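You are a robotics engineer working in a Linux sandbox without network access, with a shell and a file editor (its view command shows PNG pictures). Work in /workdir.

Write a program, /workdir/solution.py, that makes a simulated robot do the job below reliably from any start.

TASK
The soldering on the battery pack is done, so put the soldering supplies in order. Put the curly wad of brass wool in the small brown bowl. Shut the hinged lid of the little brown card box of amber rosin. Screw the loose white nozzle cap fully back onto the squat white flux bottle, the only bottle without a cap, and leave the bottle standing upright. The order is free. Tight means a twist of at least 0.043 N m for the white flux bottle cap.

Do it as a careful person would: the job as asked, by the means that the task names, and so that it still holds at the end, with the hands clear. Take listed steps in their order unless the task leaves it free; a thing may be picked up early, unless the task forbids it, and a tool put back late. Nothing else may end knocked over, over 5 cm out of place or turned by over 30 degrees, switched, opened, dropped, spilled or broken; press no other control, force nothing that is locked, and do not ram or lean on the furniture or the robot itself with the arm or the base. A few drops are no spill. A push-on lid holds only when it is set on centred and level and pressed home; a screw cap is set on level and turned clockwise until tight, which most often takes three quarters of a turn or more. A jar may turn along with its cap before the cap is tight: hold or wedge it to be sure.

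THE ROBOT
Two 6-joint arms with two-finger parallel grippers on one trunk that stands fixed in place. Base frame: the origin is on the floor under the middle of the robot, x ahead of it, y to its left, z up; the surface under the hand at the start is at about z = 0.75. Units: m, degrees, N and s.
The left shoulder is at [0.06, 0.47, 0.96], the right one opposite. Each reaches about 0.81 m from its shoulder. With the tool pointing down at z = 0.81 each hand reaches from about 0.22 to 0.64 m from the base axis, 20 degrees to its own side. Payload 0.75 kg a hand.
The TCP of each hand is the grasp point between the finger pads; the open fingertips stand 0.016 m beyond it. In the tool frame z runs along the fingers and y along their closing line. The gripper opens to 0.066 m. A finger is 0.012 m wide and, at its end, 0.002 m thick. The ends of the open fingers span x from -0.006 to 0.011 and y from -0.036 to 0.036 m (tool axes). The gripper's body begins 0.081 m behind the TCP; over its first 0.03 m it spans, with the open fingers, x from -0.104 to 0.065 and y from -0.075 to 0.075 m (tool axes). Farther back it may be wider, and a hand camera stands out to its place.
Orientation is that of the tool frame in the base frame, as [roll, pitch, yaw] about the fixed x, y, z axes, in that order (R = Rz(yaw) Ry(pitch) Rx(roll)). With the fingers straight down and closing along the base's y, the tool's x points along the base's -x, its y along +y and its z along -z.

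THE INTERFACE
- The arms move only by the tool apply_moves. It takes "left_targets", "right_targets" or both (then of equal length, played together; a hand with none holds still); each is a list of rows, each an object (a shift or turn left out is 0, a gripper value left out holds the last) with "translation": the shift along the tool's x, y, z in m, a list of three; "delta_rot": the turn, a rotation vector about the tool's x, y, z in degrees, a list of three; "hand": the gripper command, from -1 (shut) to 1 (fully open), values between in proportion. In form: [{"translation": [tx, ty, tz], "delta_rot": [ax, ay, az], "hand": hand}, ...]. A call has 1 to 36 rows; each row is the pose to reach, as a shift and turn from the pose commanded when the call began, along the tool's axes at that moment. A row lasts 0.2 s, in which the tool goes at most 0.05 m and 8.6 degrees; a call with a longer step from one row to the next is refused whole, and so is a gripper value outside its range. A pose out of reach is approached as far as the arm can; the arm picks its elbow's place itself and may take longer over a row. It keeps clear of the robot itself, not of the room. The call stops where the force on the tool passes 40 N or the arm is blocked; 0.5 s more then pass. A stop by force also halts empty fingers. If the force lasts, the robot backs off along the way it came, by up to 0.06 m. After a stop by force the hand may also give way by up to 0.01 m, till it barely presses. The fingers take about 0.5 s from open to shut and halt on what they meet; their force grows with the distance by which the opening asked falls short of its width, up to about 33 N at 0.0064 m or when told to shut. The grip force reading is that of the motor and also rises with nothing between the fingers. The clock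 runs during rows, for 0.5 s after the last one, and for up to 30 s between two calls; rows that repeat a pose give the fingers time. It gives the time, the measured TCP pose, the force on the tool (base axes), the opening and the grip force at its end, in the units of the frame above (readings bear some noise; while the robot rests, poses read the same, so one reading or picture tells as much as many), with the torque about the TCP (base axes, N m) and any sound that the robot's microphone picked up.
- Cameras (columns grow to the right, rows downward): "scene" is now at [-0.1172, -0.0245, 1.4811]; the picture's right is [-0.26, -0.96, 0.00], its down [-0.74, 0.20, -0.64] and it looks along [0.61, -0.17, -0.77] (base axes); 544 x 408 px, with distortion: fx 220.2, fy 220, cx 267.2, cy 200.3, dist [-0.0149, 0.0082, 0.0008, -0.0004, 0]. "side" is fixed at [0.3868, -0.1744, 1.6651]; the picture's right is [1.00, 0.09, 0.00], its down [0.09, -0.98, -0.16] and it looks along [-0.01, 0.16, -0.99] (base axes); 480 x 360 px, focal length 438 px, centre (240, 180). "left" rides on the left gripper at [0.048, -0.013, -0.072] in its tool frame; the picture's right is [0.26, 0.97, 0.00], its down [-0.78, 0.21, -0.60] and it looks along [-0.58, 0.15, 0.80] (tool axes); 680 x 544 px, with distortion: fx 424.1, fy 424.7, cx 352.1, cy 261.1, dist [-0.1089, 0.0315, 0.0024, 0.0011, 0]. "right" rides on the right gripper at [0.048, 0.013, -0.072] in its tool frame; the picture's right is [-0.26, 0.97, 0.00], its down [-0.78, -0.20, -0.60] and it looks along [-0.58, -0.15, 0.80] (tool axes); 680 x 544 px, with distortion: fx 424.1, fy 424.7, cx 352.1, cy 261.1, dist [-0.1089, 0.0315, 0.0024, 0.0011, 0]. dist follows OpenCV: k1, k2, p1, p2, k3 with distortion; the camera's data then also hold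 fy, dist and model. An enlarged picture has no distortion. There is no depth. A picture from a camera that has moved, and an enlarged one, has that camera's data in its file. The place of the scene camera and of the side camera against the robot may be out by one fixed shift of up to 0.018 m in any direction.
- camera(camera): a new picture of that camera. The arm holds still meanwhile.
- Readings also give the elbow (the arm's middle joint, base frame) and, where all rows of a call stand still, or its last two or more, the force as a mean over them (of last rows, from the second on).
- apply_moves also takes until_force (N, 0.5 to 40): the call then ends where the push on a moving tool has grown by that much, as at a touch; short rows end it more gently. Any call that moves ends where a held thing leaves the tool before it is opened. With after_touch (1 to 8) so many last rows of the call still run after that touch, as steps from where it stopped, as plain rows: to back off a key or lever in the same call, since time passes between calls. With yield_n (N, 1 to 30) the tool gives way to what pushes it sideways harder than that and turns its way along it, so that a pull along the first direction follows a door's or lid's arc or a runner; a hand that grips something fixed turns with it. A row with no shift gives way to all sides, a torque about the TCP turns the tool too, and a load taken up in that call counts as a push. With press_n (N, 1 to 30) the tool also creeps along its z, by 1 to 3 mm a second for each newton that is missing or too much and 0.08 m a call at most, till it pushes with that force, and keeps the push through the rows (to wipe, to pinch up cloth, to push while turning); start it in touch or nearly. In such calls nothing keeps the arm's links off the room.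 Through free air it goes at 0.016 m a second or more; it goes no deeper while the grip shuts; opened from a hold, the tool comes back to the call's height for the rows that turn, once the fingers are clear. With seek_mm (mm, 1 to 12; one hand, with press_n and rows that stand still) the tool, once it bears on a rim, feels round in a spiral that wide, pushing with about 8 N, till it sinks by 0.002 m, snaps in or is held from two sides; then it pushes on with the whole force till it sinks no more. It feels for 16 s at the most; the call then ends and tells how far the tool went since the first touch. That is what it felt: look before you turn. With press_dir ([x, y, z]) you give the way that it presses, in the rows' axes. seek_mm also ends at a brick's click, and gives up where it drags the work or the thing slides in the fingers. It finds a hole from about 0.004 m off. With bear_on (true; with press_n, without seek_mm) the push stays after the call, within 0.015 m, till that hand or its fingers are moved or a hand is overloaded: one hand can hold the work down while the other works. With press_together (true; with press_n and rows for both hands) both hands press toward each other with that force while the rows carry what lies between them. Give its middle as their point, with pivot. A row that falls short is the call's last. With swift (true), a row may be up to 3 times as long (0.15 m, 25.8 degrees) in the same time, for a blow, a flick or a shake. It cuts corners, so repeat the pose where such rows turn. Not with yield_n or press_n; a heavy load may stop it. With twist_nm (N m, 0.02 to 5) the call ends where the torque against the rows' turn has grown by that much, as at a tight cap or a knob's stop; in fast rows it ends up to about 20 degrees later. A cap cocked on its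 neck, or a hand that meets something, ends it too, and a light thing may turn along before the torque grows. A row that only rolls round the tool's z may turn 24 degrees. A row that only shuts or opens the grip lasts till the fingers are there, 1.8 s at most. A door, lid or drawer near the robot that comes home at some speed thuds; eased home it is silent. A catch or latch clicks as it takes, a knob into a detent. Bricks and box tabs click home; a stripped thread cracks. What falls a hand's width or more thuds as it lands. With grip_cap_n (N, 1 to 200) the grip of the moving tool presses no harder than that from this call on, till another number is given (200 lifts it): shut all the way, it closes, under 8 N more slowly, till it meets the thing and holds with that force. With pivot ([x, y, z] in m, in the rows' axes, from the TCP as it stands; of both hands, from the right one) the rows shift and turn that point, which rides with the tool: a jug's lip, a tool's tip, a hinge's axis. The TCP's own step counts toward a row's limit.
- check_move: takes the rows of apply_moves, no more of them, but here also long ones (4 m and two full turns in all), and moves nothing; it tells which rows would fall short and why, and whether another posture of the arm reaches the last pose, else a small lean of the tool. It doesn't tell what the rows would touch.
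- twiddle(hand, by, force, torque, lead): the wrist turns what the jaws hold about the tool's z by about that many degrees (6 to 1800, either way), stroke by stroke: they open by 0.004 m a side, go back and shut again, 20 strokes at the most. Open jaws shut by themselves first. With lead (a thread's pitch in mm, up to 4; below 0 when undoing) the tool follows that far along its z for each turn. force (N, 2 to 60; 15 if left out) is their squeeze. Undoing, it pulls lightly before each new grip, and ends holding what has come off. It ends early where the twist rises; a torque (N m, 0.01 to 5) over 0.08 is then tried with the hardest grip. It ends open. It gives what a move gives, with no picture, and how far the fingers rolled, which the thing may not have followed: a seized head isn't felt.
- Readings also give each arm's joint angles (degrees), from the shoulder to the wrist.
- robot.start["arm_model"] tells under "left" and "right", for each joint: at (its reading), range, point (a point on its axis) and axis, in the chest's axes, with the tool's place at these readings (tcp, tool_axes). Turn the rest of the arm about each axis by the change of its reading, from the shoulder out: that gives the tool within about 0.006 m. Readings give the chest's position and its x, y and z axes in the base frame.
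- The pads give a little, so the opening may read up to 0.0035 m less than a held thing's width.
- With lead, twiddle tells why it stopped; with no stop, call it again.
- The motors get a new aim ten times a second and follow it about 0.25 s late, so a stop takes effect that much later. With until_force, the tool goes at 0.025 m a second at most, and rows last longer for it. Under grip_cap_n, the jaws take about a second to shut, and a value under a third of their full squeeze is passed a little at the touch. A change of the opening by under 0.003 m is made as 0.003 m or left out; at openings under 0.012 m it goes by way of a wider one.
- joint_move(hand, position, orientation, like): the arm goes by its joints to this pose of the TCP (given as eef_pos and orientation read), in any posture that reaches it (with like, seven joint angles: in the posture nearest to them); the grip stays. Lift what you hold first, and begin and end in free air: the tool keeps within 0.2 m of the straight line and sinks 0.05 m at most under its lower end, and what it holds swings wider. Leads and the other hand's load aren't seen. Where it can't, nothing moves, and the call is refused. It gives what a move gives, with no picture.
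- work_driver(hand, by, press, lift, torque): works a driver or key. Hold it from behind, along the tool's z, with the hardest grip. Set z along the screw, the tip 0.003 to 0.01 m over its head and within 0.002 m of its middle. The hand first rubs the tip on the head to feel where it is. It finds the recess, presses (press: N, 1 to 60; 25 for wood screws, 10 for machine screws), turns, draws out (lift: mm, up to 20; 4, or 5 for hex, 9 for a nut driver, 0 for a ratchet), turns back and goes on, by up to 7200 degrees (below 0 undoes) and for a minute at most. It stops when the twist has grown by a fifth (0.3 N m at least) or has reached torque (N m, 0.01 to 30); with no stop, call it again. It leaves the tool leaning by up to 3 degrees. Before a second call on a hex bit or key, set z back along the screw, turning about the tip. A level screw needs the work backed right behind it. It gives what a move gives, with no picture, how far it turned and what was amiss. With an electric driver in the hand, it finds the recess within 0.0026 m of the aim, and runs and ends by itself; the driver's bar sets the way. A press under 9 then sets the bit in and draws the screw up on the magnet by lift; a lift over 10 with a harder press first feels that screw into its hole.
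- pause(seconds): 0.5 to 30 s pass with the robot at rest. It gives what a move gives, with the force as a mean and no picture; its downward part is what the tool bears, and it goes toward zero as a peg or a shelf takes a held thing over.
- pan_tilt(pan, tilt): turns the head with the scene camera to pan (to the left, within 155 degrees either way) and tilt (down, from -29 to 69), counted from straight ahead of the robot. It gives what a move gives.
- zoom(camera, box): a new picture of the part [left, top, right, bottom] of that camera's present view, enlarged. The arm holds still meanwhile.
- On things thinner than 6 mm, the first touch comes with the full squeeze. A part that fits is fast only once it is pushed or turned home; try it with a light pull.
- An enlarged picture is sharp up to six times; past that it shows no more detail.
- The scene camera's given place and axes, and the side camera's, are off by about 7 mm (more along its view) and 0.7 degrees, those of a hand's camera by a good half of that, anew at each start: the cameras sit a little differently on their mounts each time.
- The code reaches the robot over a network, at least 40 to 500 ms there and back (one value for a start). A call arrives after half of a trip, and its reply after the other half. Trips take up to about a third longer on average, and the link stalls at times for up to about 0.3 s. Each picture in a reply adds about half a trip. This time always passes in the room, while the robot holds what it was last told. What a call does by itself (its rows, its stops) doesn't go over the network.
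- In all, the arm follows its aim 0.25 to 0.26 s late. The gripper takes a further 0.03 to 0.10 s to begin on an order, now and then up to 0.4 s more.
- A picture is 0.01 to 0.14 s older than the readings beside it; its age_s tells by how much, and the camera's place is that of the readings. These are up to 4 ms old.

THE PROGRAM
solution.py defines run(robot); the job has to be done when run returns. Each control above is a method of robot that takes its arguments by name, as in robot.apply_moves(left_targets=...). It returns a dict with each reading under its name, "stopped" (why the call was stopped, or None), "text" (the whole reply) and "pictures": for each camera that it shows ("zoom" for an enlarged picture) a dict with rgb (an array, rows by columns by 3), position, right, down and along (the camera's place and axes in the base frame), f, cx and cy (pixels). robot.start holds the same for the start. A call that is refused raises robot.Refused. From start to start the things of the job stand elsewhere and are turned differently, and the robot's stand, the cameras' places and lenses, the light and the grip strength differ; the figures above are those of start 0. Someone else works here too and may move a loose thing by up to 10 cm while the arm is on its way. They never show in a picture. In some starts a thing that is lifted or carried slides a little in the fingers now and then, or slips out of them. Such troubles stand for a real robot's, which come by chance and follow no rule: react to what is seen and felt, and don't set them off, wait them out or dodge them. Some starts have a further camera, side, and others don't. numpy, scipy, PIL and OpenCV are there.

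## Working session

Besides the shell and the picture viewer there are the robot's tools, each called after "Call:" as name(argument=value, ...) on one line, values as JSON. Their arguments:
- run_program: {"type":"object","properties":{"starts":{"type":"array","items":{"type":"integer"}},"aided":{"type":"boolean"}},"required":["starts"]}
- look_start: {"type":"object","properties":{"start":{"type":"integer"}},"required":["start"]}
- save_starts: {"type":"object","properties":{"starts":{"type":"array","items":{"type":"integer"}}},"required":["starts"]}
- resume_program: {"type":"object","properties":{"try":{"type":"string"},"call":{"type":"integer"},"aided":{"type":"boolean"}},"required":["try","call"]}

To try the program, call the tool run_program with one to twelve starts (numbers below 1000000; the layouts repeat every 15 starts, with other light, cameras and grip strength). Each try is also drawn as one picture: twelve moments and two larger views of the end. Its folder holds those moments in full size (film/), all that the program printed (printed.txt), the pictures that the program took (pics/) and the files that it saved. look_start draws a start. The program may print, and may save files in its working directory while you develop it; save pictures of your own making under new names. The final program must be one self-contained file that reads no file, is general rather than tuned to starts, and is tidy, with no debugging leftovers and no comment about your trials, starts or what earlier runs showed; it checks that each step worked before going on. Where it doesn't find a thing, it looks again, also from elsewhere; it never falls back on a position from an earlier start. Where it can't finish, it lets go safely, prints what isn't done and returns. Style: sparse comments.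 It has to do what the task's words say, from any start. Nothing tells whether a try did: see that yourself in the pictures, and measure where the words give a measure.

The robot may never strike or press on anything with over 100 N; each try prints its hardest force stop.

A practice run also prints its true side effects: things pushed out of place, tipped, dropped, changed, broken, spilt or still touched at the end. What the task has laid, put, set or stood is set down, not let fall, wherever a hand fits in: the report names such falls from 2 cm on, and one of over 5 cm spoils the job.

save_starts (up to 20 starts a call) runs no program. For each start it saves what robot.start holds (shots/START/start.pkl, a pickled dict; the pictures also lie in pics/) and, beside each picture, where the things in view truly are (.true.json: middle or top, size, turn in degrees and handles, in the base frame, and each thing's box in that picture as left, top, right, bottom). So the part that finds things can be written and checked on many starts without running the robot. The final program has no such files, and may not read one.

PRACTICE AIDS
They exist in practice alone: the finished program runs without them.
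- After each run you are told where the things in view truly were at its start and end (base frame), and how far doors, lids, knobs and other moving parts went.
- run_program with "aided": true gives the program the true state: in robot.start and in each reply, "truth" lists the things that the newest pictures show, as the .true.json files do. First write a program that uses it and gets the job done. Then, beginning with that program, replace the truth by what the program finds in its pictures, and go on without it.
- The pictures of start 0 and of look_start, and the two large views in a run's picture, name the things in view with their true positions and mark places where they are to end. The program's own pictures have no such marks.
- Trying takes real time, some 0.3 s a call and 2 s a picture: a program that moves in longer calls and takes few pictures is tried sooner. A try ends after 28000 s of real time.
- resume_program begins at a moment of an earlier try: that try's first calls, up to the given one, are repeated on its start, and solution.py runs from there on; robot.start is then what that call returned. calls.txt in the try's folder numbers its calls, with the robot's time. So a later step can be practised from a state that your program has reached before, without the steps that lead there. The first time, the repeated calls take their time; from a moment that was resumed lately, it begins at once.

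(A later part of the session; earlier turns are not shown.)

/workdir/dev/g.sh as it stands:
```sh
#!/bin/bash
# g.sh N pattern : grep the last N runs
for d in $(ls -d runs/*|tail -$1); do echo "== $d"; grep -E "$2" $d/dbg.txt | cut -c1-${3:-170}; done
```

```bash
cd /workdir; dev/g.sh 7 'TROUBLE|in bowl|LID|label|seat \[' 100
```

```text
== runs/020_start10
[52] in bowl [ 1.91 -4.29 18.  ] 42.54 [[0.512, -0.204, 0.77], 81.0, 23]
[85] LID [ 0.79 -0.48  3.66] -0.77
[90] label [np.int64(327)]
[160] seat [-1.51 -0.76 63.57] [[0.428, -0.109, 0.831], 15.0, 1] [[0.428, -0.11, 0.785], 172.0, 1]
== runs/020_start11
[44] in bowl [ 5.83 -3.18 18.  ] 43.01 [[0.552, -0.317, 0.773], 160.0, 3]
[76] LID [ 1.86 -0.51  1.76] 0.6
[80] label [np.int64(250)]
[150] seat [-1.66 -1.75 63.16] [[0.478, -0.153, 0.832], -16.0, 1] [[0.477, -0.154, 0.785], -132.0, 1
== runs/020_start12
[49] in bowl [ 3.36  3.47 18.  ] 43.29 [[0.548, -0.279, 0.773], -120.0, 5]
[73] LID [ 0.13 -0.43  0.14] 0.42
[77] label [np.int64(319)]
[137] TROUBLE the cap has slipped
[175] seat [-1.42 -0.94 62.78] [[0.452, -0.122, 0.831], 61.0, 1] [[0.451, -0.123, 0.785], -4.0, 1]
== runs/020_start13
[33] TROUBLE the arm stopped: stopped in row 3 (right hand): the held thing left the tool; the comma
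[76] in bowl [ 9.91  2.31 18.  ] 45.19 [[0.575, -0.197, 0.773], -154.0, 8]
[108] LID [-0.05 -1.26 -1.04] 0.54
[112] label [np.int64(78), np.int64(188)]
[130] TROUBLE the bottle has slipped
[156] TROUBLE the arm stopped: stopped in row 12 (right hand): the held thing left the tool; the com
[209] seat [-1.13 -0.79 63.3 ] [[0.472, -0.104, 0.831], -57.0, 0] [[0.472, -0.105, 0.785], 48.0, 0]
== runs/020_start14
[44] in bowl [-6.55  1.78 18.  ] 43.57 [[0.546, -0.26, 0.772], -1.0, 2]
[76] LID [ 0.85 -0.17  0.79] 0.6
[80] label [np.int64(302)]
[161] seat [-0.76 -0.39 63.3 ] [[0.468, -0.149, 0.832], 15.0, 1] [[0.467, -0.15, 0.785], 157.0, 1]
== runs/020_start6
[44] TROUBLE the bowl is not where it was
[76] TROUBLE the arm stopped: stopped in row 6 (right hand): the held thing left the tool; the comma
[112] TROUBLE the arm stopped: stopped in row 7 (right hand): the held thing left the tool; the comm
[142] TROUBLE there is no free way
[159] TROUBLE there is no free way
[176] TROUBLE there is no free way
[247] seat [-1.51 -1.23 62.94] [[0.472, -0.154, 0.831], -46.0, 1] [[0.471, -0.154, 0.785], 63.0, 1]
== runs/020_start9
[62] in bowl [ 3.49  5.08 18.  ] 43.97 [[0.616, -0.232, 0.773], -96.0, 20]
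[80] LID [ 0.57 -0.2   0.62] 0.6
[84] label [np.int64(288)]
[151] seat [-0.94 -0.7  65.68] [[0.455, -0.137, 0.831], 47.0, 0] [[0.455, -0.137, 0.785], -141.0, 0]
```

```bash
cd /workdir; wc src/*.py dev/*.py; cat dev/e9.py dev/build.sh dev/x_common.py dev/logger.py dev/g.sh dev/ed.py
```

```text
   243   1362   9170 src/a_core.py
   259   1666  12147 src/b_arm.py
   123   1001   6720 src/c_find.py
   544   3061  25166 src/d_job.py
    64    154   3169 dev/ba0.py
    40     70   2446 dev/ba1.py
    48    285   2521 dev/base0.py
   163   1330   8800 dev/c_find_old.py
   190   1189   9168 dev/d_job_old.py
    28    187   1577 dev/e1.py
     6     13    326 dev/e10.py
    40    271   2546 dev/e2.py
    39     55   2693 dev/e3.py
    19     36   1072 dev/e4.py
    18     24   1048 dev/e5.py
    15     24    770 dev/e6.py
    12     21    486 dev/e7.py
    25     43   1684 dev/e8.py
     8     18    298 dev/e9.py
     9     26    417 dev/ed.py
    41    116   2451 dev/err1.py
    17     34    892 dev/err2.py
    62    189   3190 dev/fing0.py
    15     39    714 dev/fr0.py
    26     79   1472 dev/fr1.py
    16     60    813 dev/id1.py
     9     26    571 dev/id2.py
    23     66   1186 dev/kin0.py
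    27    109   1601 dev/lib.py
    38    159   1500 dev/logger.py
    16     52    798 dev/mont.py
     3      9    189 dev/show.py
     1      1  65738 dev/state.py
    23     49   1333 dev/t1.py
    12     26    842 dev/t2.py
    18     50   1255 dev/t3.py
    22     59   1468 dev/t4.py
     5     13    389 dev/t5.py
    11     39    598 dev/t6.py
    10     13    815 dev/t7.py
    20     41   1052 dev/v0.py
    66    164   3451 dev/vis0.py
    18    103   1584 dev/x_common.py
  2392  12332 186126 total
def run(robot):
    job=Job(robot);job.prepare()
    for step in(job.stow_wool,job.shut_box,job.cap_bottle):
      for k in range(3):
        dbg('STEP',step.__name__);save(job)
        try: step();break
        except Trouble as e:
            dbg('TROUBLE',e);print(step.__name__,e);job.let_go()
#!/bin/bash
# usage: build.sh parts...   (dev build with logger)
cat "$@" dev/logger.py > solution.py && python3 -m py_compile solution.py

_N={'bottle':'white flux bottle','cap':'white flux bottle cap','wool':'brass wool wad','bowl':'brown scrap bowl','box':'rosin box','lid':'rosin box lid'}
def T(n): 
    t=_REC.truth.get(_N.get(n,n))
    return t and [t[k] for k in ('centre','yaw','tilt','now') if k in t]
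def st(arm,tag):
    r=arm.reply;s=arm.side
    dbg(tag,'p',arm.pose()[0]/MM,'q5',arm.q[5]/DEG,'lead',(arm.aim-arm.q)/DEG,'F',r[s+'_ft_force'],'Mz',r[s+'_moment'][2],'w',str(r[s+'_grip_width']),r[s+'_gripper_force'],r['stopped'] or '',
        *[l for l in r['text'].split('\n') if not l.startswith(('t:','left_','right_','chest','head','right joints'))])
def save(job):
    _pickle.dump(({k:v for k,v in job.arm.__dict__.items() if k not in('robot','reply')},{k:(v.__dict__ if isinstance(v,Fit) else v) for k,v in job.__dict__.items() if k not in('robot','arm')}),open(f'state{len(_REC.log)-1}.pkl','wb'));dbg('saved')
def restore(robot):
    import base64
    a,j=_pickle.loads(base64.b64decode(_STATE));job=Job.__new__(Job);job.arm=Arm.__new__(Arm);job.arm.__dict__.update(a);job.robot=job.arm.robot=robot
    job.__dict__.update({k:(Fit(**v) if isinstance(v,dict) and 'support' in v else v) for k,v in j.items()});job.arm.read(robot.start if 'right_eef_pos' in robot.start else robot.pause(seconds=.5));return job
def ss(arm):
    r=arm.reply
    dbg(int(arm.q[5]/DEG),arm.pose()[0]/MM,'ld',(arm.aim-arm.q)[[1,2,5]]/DEG,'Fz',r['right_ft_force'][2],'Mz',r['right_moment'][2],T('cap'),T('bottle'),*[l for l in r['text'].split('\n') if not l.startswith(('t:','left_','right_','chest','head','right joints'))])


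import pickle as _pickle
class _Rec:
    def __init__(s, robot):
        s._r = robot; s.start = robot.start; s.Refused = robot.Refused; s.log = []; s.truth = {}
        s._note('start', {}, robot.start)
    def _note(s, n, kw, rep):
        for t in rep.get('truth', []): s.truth[t['name']] = t
        s.log.append((n, kw, rep))
    def __getattr__(s, n):
        def f(**kw):
            try: rep = getattr(s._r, n)(**kw)
            except s.Refused as e:
                s.log.append((n, kw, {'refused': str(e)})); raise
            s._note(n, kw, rep); return rep
        return f
_run = run
_OUT = []
def dbg(*a):
    _OUT.append(f'[{len(_REC.log)-1}] ' + ' '.join(np.array2string(np.asarray(x), precision=2, suppress_small=True, max_line_width=200) if isinstance(x, (np.ndarray, float)) else str(x) for x in a))
_VIEWS = {}
_look = Arm.look
def _look2(self):
    v = _look(self); _VIEWS[len(_REC.log)-1] = (v.p.copy(), v.R.copy(), self.width, self.pose(), self.mount); return v
Arm.look = _look2
_place = Arm.place
def _place2(self, v):
    _place(self, v); _VIEWS[len(_REC.log)-1] = (v.p.copy(), v.R.copy(), self.width, self.pose(), self.mount)
Arm.place = _place2
def run(robot):
    global _REC
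    _REC = _Rec(robot)
    try: _run(_REC)
    except Exception:
        import traceback; print(traceback.format_exc()[-700:])
    finally:
        _pickle.dump(_VIEWS, open('views.pkl', 'wb')); _pickle.dump(_REC.log, open('log.pkl', 'wb')); open('dbg.txt', 'w').write('\n'.join(_OUT)+'\n')
#!/bin/bash
# g.sh N pattern : grep the last N runs
for d in $(ls -d runs/*|tail -$1); do echo "== $d"; grep -E "$2" $d/dbg.txt | cut -c1-${3:-170}; done
class Ed:
    def __init__(s,f):s.f=f;s.s=open(f).read()
    def rep(s,a,b,n=1):
        assert s.s.count(a)>=1,a
        s.s=s.s.replace(a,b) if n==0 else s.s.replace(a,b,n);s.w()
    def between(s,a,b,new):
        i=s.s.index(a);j=s.s.index(b,i+1) if b else len(s.s);s.s=s.s[:i]+new+s.s[j:];s.w()
    def w(s):open(s.f,'w').write(s.s)
A,B,C,D=(Ed('src/'+n) for n in('a_core.py','b_arm.py','c_find.py','d_job.py'))
```

```bash
cd /workdir; cat src/a_core.py src/b_arm.py
```

```text
"""Tidy the soldering supplies: wool into the bowl, rosin box shut, flux bottle capped."""
from dataclasses import dataclass
from itertools import product

import cv2
import numpy as np
from scipy.spatial.transform import Rotation

MM = 1e-3
DEG = np.pi / 180
TABLE = 0.75
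X, Y, Z = np.eye(3)
JAW = 0.066
TIP = 0.016
TIGHT = 0.043

# Turned bodies as (radius, height) profiles.
BOTTLE = np.array([(21, 0), (24.6, 3.5), (24.7, 45.4), (19.4, 53.8), (8.1, 57.3), (8.1, 70)]) * MM
CAP = np.array([(10.62, 0), (10.62, 12.8), (4.8, 12.8), (1.55, 35.8)]) * MM
NECK, SEATED, HOME = 0.07, 0.063, 0.059  # heights of the cap's rim on the bottle
# Half the rosin box across and along its hinge, and its height.
BOX = np.array([13.6, 23.4, 14.3]) * MM


class Trouble(Exception):
    """A step did not work out."""


def unit(v):
    v = np.asarray(v, float)
    return v / np.maximum(np.linalg.norm(v, axis=-1, keepdims=True), 1e-12)


def norm(v):
    return np.linalg.norm(v, axis=-1)


def turn(v):
    return cv2.Rodrigues(np.asarray(v, float))[0]


def turn_of(R):
    return Rotation.from_matrix(R).as_rotvec()


def angle(a, b):
    return np.arccos(np.clip(unit(a) @ unit(b), -1, 1))


def align(a, b):
    """The least rotation that takes direction a to b."""
    return turn(unit(np.cross(a, b) + 1e-9 * Y) * angle(a, b))


def heading(a):
    return np.array([np.cos(a), np.sin(a), 0.0])


def level(p, z=0.0):
    return np.array([p[0], p[1], z])


def sample(img, uv):
    return cv2.remap(img, uv.astype(np.float32), None, cv2.INTER_LINEAR, borderMode=cv2.BORDER_REPLICATE)


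def blur(img, sigma):
    return cv2.GaussianBlur(img, (0, 0), sigma)


def grid(half, step):
    k = np.arange(-round(half / step), round(half / step) + 1) * step
    return np.stack(np.meshgrid(k, k, [0]), -1)[:, :, 0]


def capped(rim):
    return np.vstack([BOTTLE[:-1], (BOTTLE[-1, 0], rim), CAP + (0, rim)])


class View:
    """A picture with its camera; R holds the camera's right, down and along as columns."""

    def __init__(self, pic):
        self.rgb = blur(pic["rgb"].astype(np.float32), 0.7)
        self.white = self.rgb.min(2)
        self.clear = np.ones(self.white.shape, np.uint8)
        self.p = np.array(pic["position"], float)
        self.R = Rotation.from_matrix(np.array([pic["right"], pic["down"], pic["along"]]).T).as_matrix()
        self.K = np.array([[pic["f"], 0, pic["cx"]], [0, pic.get("fy", pic["f"]), pic["cy"]], [0, 0, 1.0]])
        self.dist = np.array(pic.get("dist", np.zeros(5)), float)

    def project(self, P):
        q = (np.asarray(P) - self.p) @ self.R
        z = np.maximum(q[..., 2], 1e-4)
        x, y = q[..., 0] / z, q[..., 1] / z
        k1, k2, p1, p2 = self.dist[:4]
        r2 = np.minimum(x * x + y * y, 2)
        g = 1 + k1 * r2 + k2 * r2 * r2 + np.clip(2 * p1 * y + 2 * p2 * x, -0.02, 0.02)
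        return np.stack([(x * g + p2 * r2) * self.K[0, 0] + self.K[0, 2],
                         (y * g + p1 * r2) * self.K[1, 1] + self.K[1, 2]], -1)

    def rays(self, uv):
        uv = np.asarray(uv, float).reshape(-1, 1, 2)
        n = cv2.undistortPointsIter(uv, self.K, self.dist, None, None, (3, 20, 1e-8))[:, 0]
        return unit(np.c_[n, np.ones(len(n))]) @ self.R.T

    def on_plane(self, uv, z):
        d = self.rays(uv)
        return self.p + d * ((z - self.p[2]) / np.minimum(d[:, 2:], -1e-3))

    def pixel(self, P):
        """The size of one pixel at P."""
        return norm(P - self.p) / self.K[0, 0]

    def pick(self, img, uv):
        h, w = self.white.shape
        return img[np.clip(uv[..., 1] + 0.5, 0, h - 1).astype(int), np.clip(uv[..., 0] + 0.5, 0, w - 1).astype(int)]

    def from_above(self, centre, radius, z):
        """The plane at height z in 1 mm cells: their places, colours and whether they are seen."""
        P = grid(radius, MM) + level(centre, z)
        uv = self.project(P)
        return P, sample(self.rgb, uv), self.sees(uv)

    def cover(self, P):
        """The pixels behind the convex hull of some points."""
        hull = cv2.convexHull(np.round(self.project(P)).astype(np.int32))
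        return cv2.fillConvexPoly(np.zeros_like(self.clear), hull, 1)

    def hide(self, P):
        self.clear &= 1 - cv2.dilate(self.cover(P), np.ones((7, 7), np.uint8))

    def sees(self, uv):
        h, w = self.white.shape
        return (uv > 2).all(-1) & (uv < (w - 3, h - 3)).all(-1) & (self.pick(self.clear, uv) > 0)


def misses(profile, eye, rays):
    """Which rays from the eye pass a turned body by, in the body's frame."""
    slope = rays[:, :2] / np.where(abs(rays[:, 2:]) < 1e-6, 1e-6, rays[:, 2:])
    free = np.ones(len(rays), bool)
    for (r0, z0), (r1, z1) in zip(profile, profile[1:]):
        if z1 > z0:
            a, b, dr = eye[:2] + slope * (z0 - eye[2]), slope * (z1 - z0), r1 - r0
            nearest = np.clip((r0 * dr - (a * b).sum(1)) / np.maximum((b * b).sum(1) - dr * dr, 1e-14), 0, 1)
            free &= (norm(a) > r0) & (norm(a + b) > r1) & (norm(a + b * nearest[:, None]) > r0 + dr * nearest)
    return free


def outline(profile, p, R, eye, step):
    """Points and outward normals of a turned body's silhouette."""
    e = (eye - p) @ R
    facing = np.arctan2(e[1], e[0])
    P, T = [], []
    for r, z in profile:
        a = facing + np.linspace(0, 2 * np.pi, max(8, int(2 * np.pi * r / step)), endpoint=False)
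        P.append(np.c_[r * np.cos(a), r * np.sin(a), z + 0 * a])
        T.append(np.c_[-np.sin(a), np.cos(a), 0 * a])
    for (r0, z0), (r1, z1) in zip(profile, profile[1:]):
        k = (r0 + (r1 - r0) * (e[2] - z0) / max(z1 - z0, 1e-9)) / max(norm(e[:2]), 1e-9)
        if abs(k) < 1:
            for a in (facing + np.arccos(k), facing - np.arccos(k)):
                A, B = r0 * heading(a) + z0 * Z, r1 * heading(a) + z1 * Z
                n = max(1, int(norm(np.cross(B - A, unit(A - e))) / step))
                P.append(A + (np.arange(n)[:, None] + 0.5) / n * (B - A))
                T.append(np.tile(B - A, (n, 1)))
    P = np.vstack(P)
    N = unit(np.cross(np.vstack(T), P - e))
    ahead, behind = misses(profile, e, P + 5e-5 * N - e), misses(profile, e, P - 5e-5 * N - e)
    N[behind] *= -1
    return P[ahead ^ behind] @ R.T + p, N[ahead ^ behind] @ R.T


def find_edges(view, img, P, N, reach, contrast, either):
    """How many pixels out along N the image steps down (or either way), and where it does so clearly."""
    uv = view.project(P)
    n = unit(view.project(P + 1e-4 * N) - uv)
    s = np.arange(-reach - 3, reach + 3.01, 0.5)
    line = uv[:, None] + s[:, None] * n[:, None]
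    val, seen = sample(img, line), view.sees(line)
    drop = np.atleast_3d(val[:, :-4] - val[:, 4:])
    drop = (abs(drop) if either else drop).max(2) * seen[:, :-4] * seen[:, 4:]
    s, i, near = s[2:-2], np.arange(len(P)), np.arange(-3, 4)
    k = np.argmax((drop * np.exp(-0.5 * (s / reach) ** 2))[:, 3:-3], 1) + 3
    peak = drop[i, k]
    w = np.maximum(drop[i[:, None], k[:, None] + near] - 0.4 * peak[:, None], 0) + 1e-9
    return s[k] + 0.5 * (w @ near) / w.sum(1), peak > contrast


@dataclass
class Fit:
    p: np.ndarray
    R: np.ndarray
    support: float = 0.0
    shown: float = 0.0
    count: int = 0
    cov: np.ndarray = None

    @property
    def axis(self):
        return self.R[:, 2]

    @property
    def score(self):
        return self.support * min(1, self.shown / 0.5)


def fit_edges(model, p0, R0, sigma, reach, axes=np.eye(3), either=0, contrast=9):
    """Fit a pose so that the edges which model(p, R) lists lie on those of the pictures.

    sigma is the expected error of the first guess: shifts along, then turns about, the given axes.
    Edges are bright inside; once the search is no wider than either, dark ones count as well.
    """
    S = np.kron(np.eye(2), axes) / np.asarray(sigma)
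    prior = S @ S.T
    p, R = np.array(p0, float), R0
    for r in np.round(np.r_[np.geomspace(reach, 2.5, 6), 2.5]):
        J, off, found, seen = [], [], [], []
        for view, img, P, N in model(p, R):
            o, ok = find_edges(view, img, P, N, r, contrast, r <= either)
            uv = view.project(P)
            gain = norm(view.project(P + 1e-4 * N) - uv) / 1e-4
            J.append(np.c_[N, np.cross(P - p, N)] * gain[:, None])
            off.append(o)
            found.append(ok)
            seen.append(view.sees(uv))
        J, off, found, seen = map(np.concatenate, (J, off, found, seen))
        x, d = np.r_[p - p0, turn_of(R @ R0.T)], np.zeros(6)
        for spread in (r / 2, r / 3, r / 4, r / 5):
            w = found / (1 + ((off - J @ d) / spread) ** 2) / (r / 3) ** 2
            info = J.T @ (J * w[:, None]) + prior
            d = np.linalg.solve(info, J.T @ (w * off) - prior @ x)
        p, R = p + d[:3], turn(d[3:]) @ R
    good = found & seen & (abs(off - J @ d) < 0.8)
    return Fit(p, R, good.sum() / max(seen.sum(), 1), seen.mean(), seen.sum(), np.linalg.inv(info))


def fit_body(view, profile, p, R, sigma, reach=8, axes=np.eye(3), either=3):
    step = max(0.5 * MM, 2 * view.pixel(p))
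    return fit_edges(lambda a, B: [(view, view.white, *outline(profile, a, B, view.p, step))],
                     p, R, sigma, reach, axes, either)


class Arm:
    """One arm, steered in joint space to make up for its friction and its joints' offsets."""

    # A joint rests while its aim is within DRAG of its angle plus SAG; it lands within SCATTER.
    SAG = np.array([0, -1.65, -0.4, 0, -0.1, 0]) * DEG
    DRAG = np.array([0.17, 1.27, 0.58, 0.2, 0.33, 0.2]) * DEG
    STIFFNESS = np.array([40, 178, 170, 50, 25, 10])
    SCATTER = np.array([0.05, 0.15, 0.2, 0.15, 0.2, 0.15]) * DEG

    def __init__(self, robot, side):
        self.robot, self.side = robot, side
        start = robot.start
        model = start["arm_model"][side]
        self.used = [i for i, a in enumerate(model["axis"]) if any(a)]
        self.zero = np.radians(model["at"])[self.used]
        self.limits = np.radians(model["range"])[self.used]
        self.points = np.array(model["point"])[self.used] + start["chest position"]
        self.axes = unit(np.array(model["axis"])[self.used])
        self.shoulder = self.points[1]
        self.home = self.read_pose(start)
        self.offset = np.zeros(7)  # six joints, then the height of the stand
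        self.mount = None
        self.read(start)
        shift = np.c_[self.forward(self.q)[2][:3], np.zeros(3)] / (4 * MM)
        self.doubt = np.linalg.inv(np.diag(np.r_[np.r_[2, 1.5, 2, 4, 3, 4] * DEG, 3 * MM] ** -2) + shift.T @ shift)
        self.aim = self.q.copy()
        self.adrift = True
        self.taught = False

    def read_pose(self, reply):
        return (np.array(reply[self.side + "_eef_pos"]),
                Rotation.from_euler("xyz", reply[self.side + "_orientation"], degrees=True).as_matrix())

    def read(self, reply):
        self.reply = reply
        self.width = reply[self.side + "_grip_width"]
        q = np.radians(reply[self.side + "_joint angles"])[self.used]
        p, R = self.read_pose(reply)
        a, B, J = self.forward(q)
        w = np.r_[[5.0] * 3, [1.0] * 3]
        J, e = J * w[:, None], np.r_[p - a, turn_of(R @ B.T)] * w
        self.q = q + np.linalg.solve(J.T @ J + 0.01 * np.eye(6), J.T @ e)

    def forward(self, q):
        R, t, axes, points = np.eye(3), np.zeros(3), [], []
        for a, c, d in zip(self.axes, self.points, q - self.zero):
            axes.append(R @ a)
            points.append(R @ c + t)
            R = R @ turn(a * d)
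            t = points[-1] - R @ c
        p = R @ self.home[0] + t
        return p, R @ self.home[1], np.vstack([np.cross(axes, p - np.array(points)).T, np.array(axes).T])

    def pose(self, q=None):
        p, R, _ = self.forward((self.q if q is None else q) + self.offset[:6])
        return p + self.offset[6] * Z, R

    def solve(self, p, R, q=None):
        """The joint readings at which the tool truly has this pose, or None."""
        q = (self.q if q is None else q) + self.offset[:6]
        for _ in range(25):
            a, B, J = self.forward(q)
            e = np.r_[p - self.offset[6] * Z - a, turn_of(R @ B.T)]
            if abs(e).max() < 2e-5:
                return q - self.offset[:6]
            d = np.linalg.solve(J.T @ J + 1e-5 * np.eye(6), J.T @ e)
            q = q + d / max(1, abs(d).max() / 0.4)
        return None

    def posture(self, p, R):
        """Like solve, but from afar: elbow up, wrist bent forward."""
        u = self.outward(p - 0.2 * R[:, 2])
        q = np.r_[np.arctan2(u[1], u[0]), np.radians([35, 80, 0, 50, 0])]
        B = self.pose(q)[1]
        q[5] = turn_of(B.T @ align(R[:, 2], B[:, 2]) @ R)[2]
        q = self.solve(p, R, q)
        if q is not None and q[4] + self.offset[4] < 0:
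            q = self.solve(p, R, q + (0, 0, 0, np.pi, -2 * (q[4] + self.offset[4]), np.pi))
        if q is None:
            raise Trouble("a pose is out of reach")
        return (q + np.pi) % (2 * np.pi) - np.pi

    def outward(self, p):
        return unit(level(p - self.shoulder))

    def facing(self, p, tilt=0, swing=0, roll=0):
        """Fingers down over p, leaning outward by tilt degrees, the camera on the near side at no roll."""
        u = turn(swing * DEG * Z) @ self.outward(p)
        side = np.cross(Z, u)
        return turn(-tilt * DEG * side) @ np.column_stack([-u, side, -Z]) @ turn(roll * DEG * Z)

    def play(self, aims, width=None, **options):
        """Send joint aims as rows of tool poses."""
        steps, last = [], self.aim
        for q in aims:
            (a, A), (b, B) = self.forward(last)[:2], self.forward(q)[:2]
            n = int(max(norm(b - a) / 0.04, max(norm(turn_of(B @ A.T)), *abs(q - last)) / (8 * DEG))) + 1
            steps += [last + (q - last) * k / n for k in range(1, n + 1)]
            last = q
        for i in range(0, len(steps), 21):
            a, A, _ = self.forward(self.aim)
            rows = []
            for q in steps[i:i + 21]:
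                b, B, _ = self.forward(q)
                rows.append({"translation": ((b - a) @ A).tolist(), "delta_rot": (turn_of(A.T @ B) / DEG).tolist()})
                if width is not None:
                    rows[-1]["hand"] = float(np.clip(2 * width / JAW - 1, -1, 1))
            reply = self.robot.apply_moves(**{self.side + "_targets": rows}, **options)
            self.read(reply)
            self.aim = q
            if reply["stopped"] or "out of reach" in reply["text"]:
                self.aim, self.adrift = self.q.copy(), True
                return reply["stopped"] or "out of reach"
        return None

    def lead(self, step):
        return self.SAG + self.DRAG * np.tanh(step / (0.05 * DEG))

    def bearing(self, force):
        """The leads with which the tool presses down with that force."""
        return self.lead(np.eye(6)[1]) - self.forward(self.q)[2][2] * force / self.STIFFNESS

    def track(self, path, **options):
        """Follow a joint path, each aim leading its joint by what friction asks."""
        return self.play(path + self.lead(np.diff([self.q, *path], axis=0)), **options)

    def line(self, poses, step, q=None):
        q = self.q if q is None else q
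        (a, A), path = self.pose(q), []
        for b, B in poses:
            spin = turn_of(B @ A.T)
            n = int(max(norm(b - a), norm(spin) * 0.15) / step) + 1
            for k in range(1, n + 1):
                q = self.solve(a + (b - a) * k / n, turn(spin * k / n) @ A, q)
                if q is None:
                    raise Trouble("the way is out of reach")
                path.append(q)
            a, A = b, B
        return path

    def move(self, *poses, step=0.015, **options):
        return self.track(self.line(poses, step), **options)

    def settle(self, p, R, tolerance=1.0 * MM, tries=8):
        """Nudge as few joints as will do until the fingertips are where this pose has them."""
        weight = np.r_[1, 1, 0.4, np.r_[0.3, 0.3, 0.1] * MM / DEG]
        extra = np.zeros(6)
        for left in range(tries, -1, -1):
            a, A = self.pose()
            miss = np.r_[p + TIP * R[:, 2] - a - TIP * A[:, 2], turn_of(R @ A.T)] * weight
            if norm(miss) < tolerance or not left:
                return norm(miss)
            J = self.forward(self.q + self.offset[:6])[2]
            J[:3] += np.cross(J[3:].T, TIP * A[:, 2]).T
            J *= weight[:, None]
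            options = []
            for used in list(product((0, 1), repeat=6))[1:]:
                step = np.linalg.lstsq(J * used, miss, rcond=None)[0]
                options.append((norm(miss - J @ step) ** 2 + 0.5 * ((J * used * self.SCATTER) ** 2).sum(), step))
            step = min(options, key=lambda o: o[0])[1]
            goal, moving = self.q + step, abs(step) > 1e-6
            self.play([goal + self.lead(step) + extra])
            extra += 0.4 * moving * np.clip(goal - self.q, -0.3 * DEG, 0.3 * DEG)

    def jump(self, q):
        """Go to a posture through free air; this also pins down the aim that rows count from."""
        p, R, _ = self.forward(q)
        like = np.zeros(7)
        like[self.used] = q / DEG
        reply = self.robot.joint_move(hand=self.side, position=p.tolist(), like=like.tolist(),
                                      orientation=Rotation.from_matrix(R).as_euler("xyz", degrees=True).tolist())
        self.read(reply)
        self.adrift = bool(reply["stopped"])
        self.aim = self.q.copy() if self.adrift else q

    def grip(self, width, force=200):
        self.play([self.q + self.SAG])
        return self.play([self.aim], width=width, grip_cap_n=force)

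    def look(self):
        view = View(self.robot.camera(camera=self.side)["pictures"][self.side])
        if self.mount:
            view.p, view.R = self.mount
            for hull in finger_hulls(self.width):
                view.hide(hull)
            self.place(view)
        return view

    def place(self, view):
        p, R = self.pose()
        view.p, view.R = p + R @ self.mount[0], R @ self.mount[1]

    def find_mount(self):
        """Find where the camera sits on the hand from the fingers' outline at two openings."""
        shots = []
        for width in (0.036, JAW):
            self.grip(width)
            view = self.look()
            shots.append((view, self.width))
        p, R = self.read_pose(self.reply)
        eye, axes = (view.p - p) @ R, R.T @ view.R
        for view, _ in shots:
            view.p, view.R = eye, axes

        def model(a, B):
            return [(v, -v.white, *finger_edges(w, a, B, eye)) for v, w in shots]

        fit = fit_edges(model, np.zeros(3), np.eye(3), [5 * MM] * 3 + [0.1 * DEG] * 3, 60)
        fit = fit_edges(model, fit.p, fit.R, [5 * MM] * 3 + [0.5 * DEG] * 3, 12)
        if fit.score > 0.7:
            self.mount = ((eye - fit.p) @ fit.R, fit.R.T @ axes)
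        return fit

    def learn(self, fit):
        """Correct the joint offsets so that a thing standing on the table comes out upright on it."""
        p, _, J = self.forward(self.q + self.offset[:6])
        H = np.c_[np.vstack([J[2] + np.cross(J[3:].T, fit.p - p)[:, 2], J[3], J[4]]), X]
        miss = np.r_[TABLE - fit.p[2], np.cross(fit.axis, Z)[:2]]
        noise = fit.cov[2:5, 2:5] + np.diag([0.6 * MM, 0.2 * DEG, 0.2 * DEG]) ** 2
        self.doubt += np.diag(np.r_[0, 0.03, 0.05, 0.1, 0.1, 0.1, 0.02] * DEG) ** 2
        gain = self.doubt @ H.T @ np.linalg.inv(H @ self.doubt @ H.T + noise)
        self.offset += gain @ miss
        self.doubt -= gain @ H @ self.doubt
        self.taught = True


def finger_edges(width, p, R, eye):
    """Points and outward normals on the straight edges that outline both fingers."""
    edges = [((-2.2, 0.2, 14.2), (-18.7, 4.8, -30.8), -X, 30),
             ((0.1, 0, 16), (6.6, 0, 16), -Y, 8),
             ((8.5, 2.6, 14.7), (12.9, 12.3, -7.4), X + Z, 30)]
    P, N = [], []
    for flip in ((1, 1, 1), (1, -1, 1)):
        for a, b, out, count in edges:
            a, b = (R @ ((np.array(c) * MM + width / 2 * Y) * flip) + p for c in (a, b))
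            n = unit(np.cross(b - a, a - eye))
            P.append(np.linspace(a, b, count))
            N.append(np.tile(n * np.sign(n @ R @ (out * flip)), (count, 1)))
    return np.vstack(P), np.vstack(N)


def hand_points(width):
    """Points over the outside of the fingers, then over the camera and the gripper's body."""
    edges = [((-2, 0, 16), (-20, 5, -34)), ((8, 0, 16), (19, 5, -34)), ((-2, 2.2, 16), (-18, 24, -34)),
             ((8, 2.2, 16), (19, 24, -34)), ((3, 2.2, 16), (0, 24, -34)), ((-18, 39, -35), (20, 39, -35))]
    finger = np.vstack([np.linspace(a, b, 8) for a, b in edges]) * MM + width / 2 * Y
    body = [*product((30, 48, 65), (-5, 13, 31), (-58,)), *product((-20, 20), range(-75, 76, 25), (-81,)),
            *product(range(-114, -30, 20), (-26, 0, 26), (-90,))]
    return np.vstack([finger, finger * (1, -1, 1)]), np.array(body) * MM


def finger_hulls(width):
    blade = [(-1.7, 0, 16), (8.4, 0, 16), (8.4, 2.2, 16), (-24.4, 6.2, -46), (18.6, 24, -34), (-18.4, 24, -34),
             (-32.4, 8.5, -68), (23.6, 8, -50), (1.6, 24, -60)]
    root = [(x, y, z) for x in (-18.4, 20.1) for y, z in ((20, -30), (32, -31), (39, -37), (40, -50), (20, -55))]
    return [(np.array(part) * MM + width / 2 * Y) * flip for part in (blade, root)
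            for flip in ((1, 1, 1), (1, -1, 1))]
```

```bash
cd /workdir; cat src/c_find.py
```

```text
def spot_body(view, profile, centre, radius, R=np.eye(3), count=4):
    """The likeliest places near centre for a turned body, with their contrast."""
    size = profile[:, 0].max()
    step, cell = size / 4, 0.04
    fine, found = grid(cell / 2, step).reshape(-1, 3), []
    for c in centre + grid(radius, cell).reshape(-1, 3):
        if norm(c - centre) > radius + cell / 2 or not view.sees(view.project(c + fine + size * Z)).any():
            continue
        P, N = outline(profile, c, R, view.p, size / 3.5)
        inner, outer = (view.project(P + side * 0.7 * step * N + fine[:, None]) for side in (-1, 1))
        a, b = view.pick(view.white, inner), view.pick(view.white, outer)
        seen = view.sees(inner) & view.sees(outer)
        step_down = np.clip((a - b) / (0.4 * a + 15), -0.5, 1) * np.clip((a - 50) / 50, 0, 1)
        score = (step_down * seen).sum(1) / np.maximum(seen.sum(1), 0.6 * len(P) + 1)
        found.append((score.max(), c + fine[score.argmax()]))
    return [f for f in sorted(found, key=lambda f: -f[0])[:count] if f[0] > 0.25]


def find_standing(view, profile, centre, radius, loose=1.0):
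    sigma = np.r_[0.02, 0.02, loose * MM, loose * 0.6 * DEG, loose * 0.6 * DEG, 0.01]
    fits = [fit_body(view, profile, p, np.eye(3), sigma, np.clip(profile[1, 0] / 3 / view.pixel(p), 4, 25))
            for _, p in spot_body(view, profile, level(centre, TABLE), radius)]
    best = max(fits, key=lambda f: f.score, default=None)
    return best if best and best.score > 0.7 else None


def lid_point(opening, along, clear=0.0):
    """A point at a distance from the hinge and clear of the lid's outer face, in the box's frame."""
    c, s = np.cos(opening), np.sin(opening)
    return np.array([BOX[0] - along * c + clear * s, 0, BOX[2] + along * s + clear * c])


def patches(mask, trim):
    count, labels = cv2.connectedComponents(cv2.morphologyEx(
        mask.astype(np.uint8), cv2.MORPH_OPEN, cv2.getStructuringElement(cv2.MORPH_ELLIPSE, (trim, trim))))
    return [labels == k for k in range(1, count)]


def tint(view, p):
    """For each pixel, how much redder it is than the bench around p."""
    r, g, _ = cv2.split(view.rgb + 1)
    return r / g / np.median(view.pick(r / g, view.project(p + grid(0.07, 0.005))))


def lid_shown(view, box):
    """The card-brown area that shows where the raised lid of the box would be."""
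    def cover(*section):
        return view.cover(np.array([a + side * BOX[1] * Y for a in section for side in (-1, 1)]) @ box.R.T + box.p)

    lid = cover(lid_point(0, 0), lid_point(115 * DEG, 2 * BOX[0]))
    body = cover(*((BOX + 2 * MM) * (x, 0, z) for x in (-1, 1) for z in (0, 1)))
    return (tint(view, box.p)[lid & view.clear > body] > 1.04).sum() * view.pixel(box.p) ** 2


def find_open_box(view, centre, radius):
    """An amber rectangle of the rosin's size with a lid along one side, which becomes its +x side."""
    P, rgb, seen = view.from_above(centre, radius + 0.03, TABLE + BOX[2] - MM)
    r, g, b = cv2.split(blur(rgb, 1))
    amber = (r - b > 70) & (g > 0.45 * r) & (g < r) | (r > 0.95 * view.rgb[..., 0].max()) & (r - b > 25)
    found = []
    for patch in patches(amber & seen & (r > 0.8 * cv2.dilate(r * amber, np.ones((21, 21)))), 9):
        middle, sides, degrees = cv2.minAreaRect(P[patch][:, :2].astype(np.float32))
        if 0.016 < min(sides) < 0.031 and 0.033 < max(sides) < 0.052 and patch.sum() * MM ** 2 > 0.8 * np.prod(sides):
            yaw = degrees + 90 * (sides[0] > sides[1])
            a, b = (Fit(level(middle, TABLE), turn((yaw + flip) * DEG * Z)) for flip in (0, 180))
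            lead = lid_shown(view, a) - lid_shown(view, b)
            found += [(lead, a), (-lead, b)]
    lead, box = max(found, key=lambda f: f[0], default=(0, None))
    if box: box.area = lead
    return box if lead > 170 * MM ** 2 else None


def label_shown(view, centre):
    """Whether the green band on the outside of the lid faces up."""
    P = grid(0.04, MM) + level(centre, TABLE + BOX[2])
    r, _, b = cv2.split(sample(view.rgb, view.project(P)))
    green = (sample(tint(view, centre), view.project(P)) < 0.88) & (b > 0.75 * r)
    dbg('label', [patch.sum() for patch in patches(green, 5)])
    return any(patch.sum() > 130 for patch in patches(green, 5))


def find_bowl(view, centre, radius):
    """The middle of a ring of the bowl's size that is red-brown within and not without."""
    P, rgb, seen = view.from_above(centre, radius + 0.06, TABLE + 0.027)
    r, g, b = cv2.split(blur(rgb, 1))
    red = (r - g) / (r + g + 20)
    brown = np.clip((red - np.percentile(red, 35)) / 0.1, 0, 1) * (red < 0.36) * (g - b < 1.1 * (r - g)) * seen
    distance = norm(grid(0.055, MM))
    shares = []
    for near, far in ((0.036, 0.045), (0.046, 0.055)):
        ring = (distance > near) & (distance < far)
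        total, shown = (cv2.filter2D(a.astype(np.float32), -1, ring / ring.sum()) for a in (brown, seen))
        shares.append(total / np.maximum(shown, 0.5))
    score = (shares[0] - shares[1]) * (norm(P - level(centre, TABLE + 0.027)) < radius)
    return level(P.reshape(-1, 3)[score.argmax()], TABLE) if score.max() > 0.45 else None


def find_wool(view, centre, radius, z=TABLE + 0.008):
    """The points that the wool covers: a patch of its size, both yellow and finely curled."""
    P, rgb, seen = view.from_above(centre, radius + 0.045, z)
    if seen.mean() < 0.02:
        return None
    grey, soft = rgb.mean(2), blur(rgb, 1.5)
    curl = blur(np.minimum(abs(grey - cv2.medianBlur(grey, 5)) / (blur(grey, 3) + 10), 0.3), 2.5)
    yellow = (soft[..., 1] - soft[..., 2] - 0.5 * abs(soft[..., 0] - 1.1 * soft[..., 1])) / (soft.mean(2) + 10)
    brass = np.sqrt(curl * np.clip(yellow - np.median(yellow[seen]), 0, 0.17)) * seen
    peak = blur(brass, 5).max()
    rim = cv2.dilate(1 - seen.astype(np.uint8), np.ones((5, 5))) > 0
    found = []
    for share in (0.62, 0.72, 0.82):
        for patch in patches(brass > max(share * peak, 0.03), 7):
            reach = cv2.minEnclosingCircle(P[patch][:, :2].astype(np.float32))[1]
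            if 850 < patch.sum() < 2900 and 0.026 < reach < 0.048 and (patch & rim).sum() < 25:
                found.append((np.percentile(brass[patch], 80) * (1 - share / 3), P[patch]))
    return max(found, key=lambda f: f[0], default=(0, None))[1]


def free_room(view, centre, radius):
    """Places on the table, and how far each is from anything that lies there."""
    P, rgb, seen = view.from_above(centre, radius, TABLE)
    plain = blur(np.log(cv2.medianBlur(rgb.astype(np.uint8), 7) + 15.0), 1.5)
    slope = np.hypot(*np.gradient(plain, axis=(0, 1))).max(2)
    return P, cv2.distanceTransform((seen & (slope < 0.06)).astype(np.uint8), cv2.DIST_L2, 5) * MM
```

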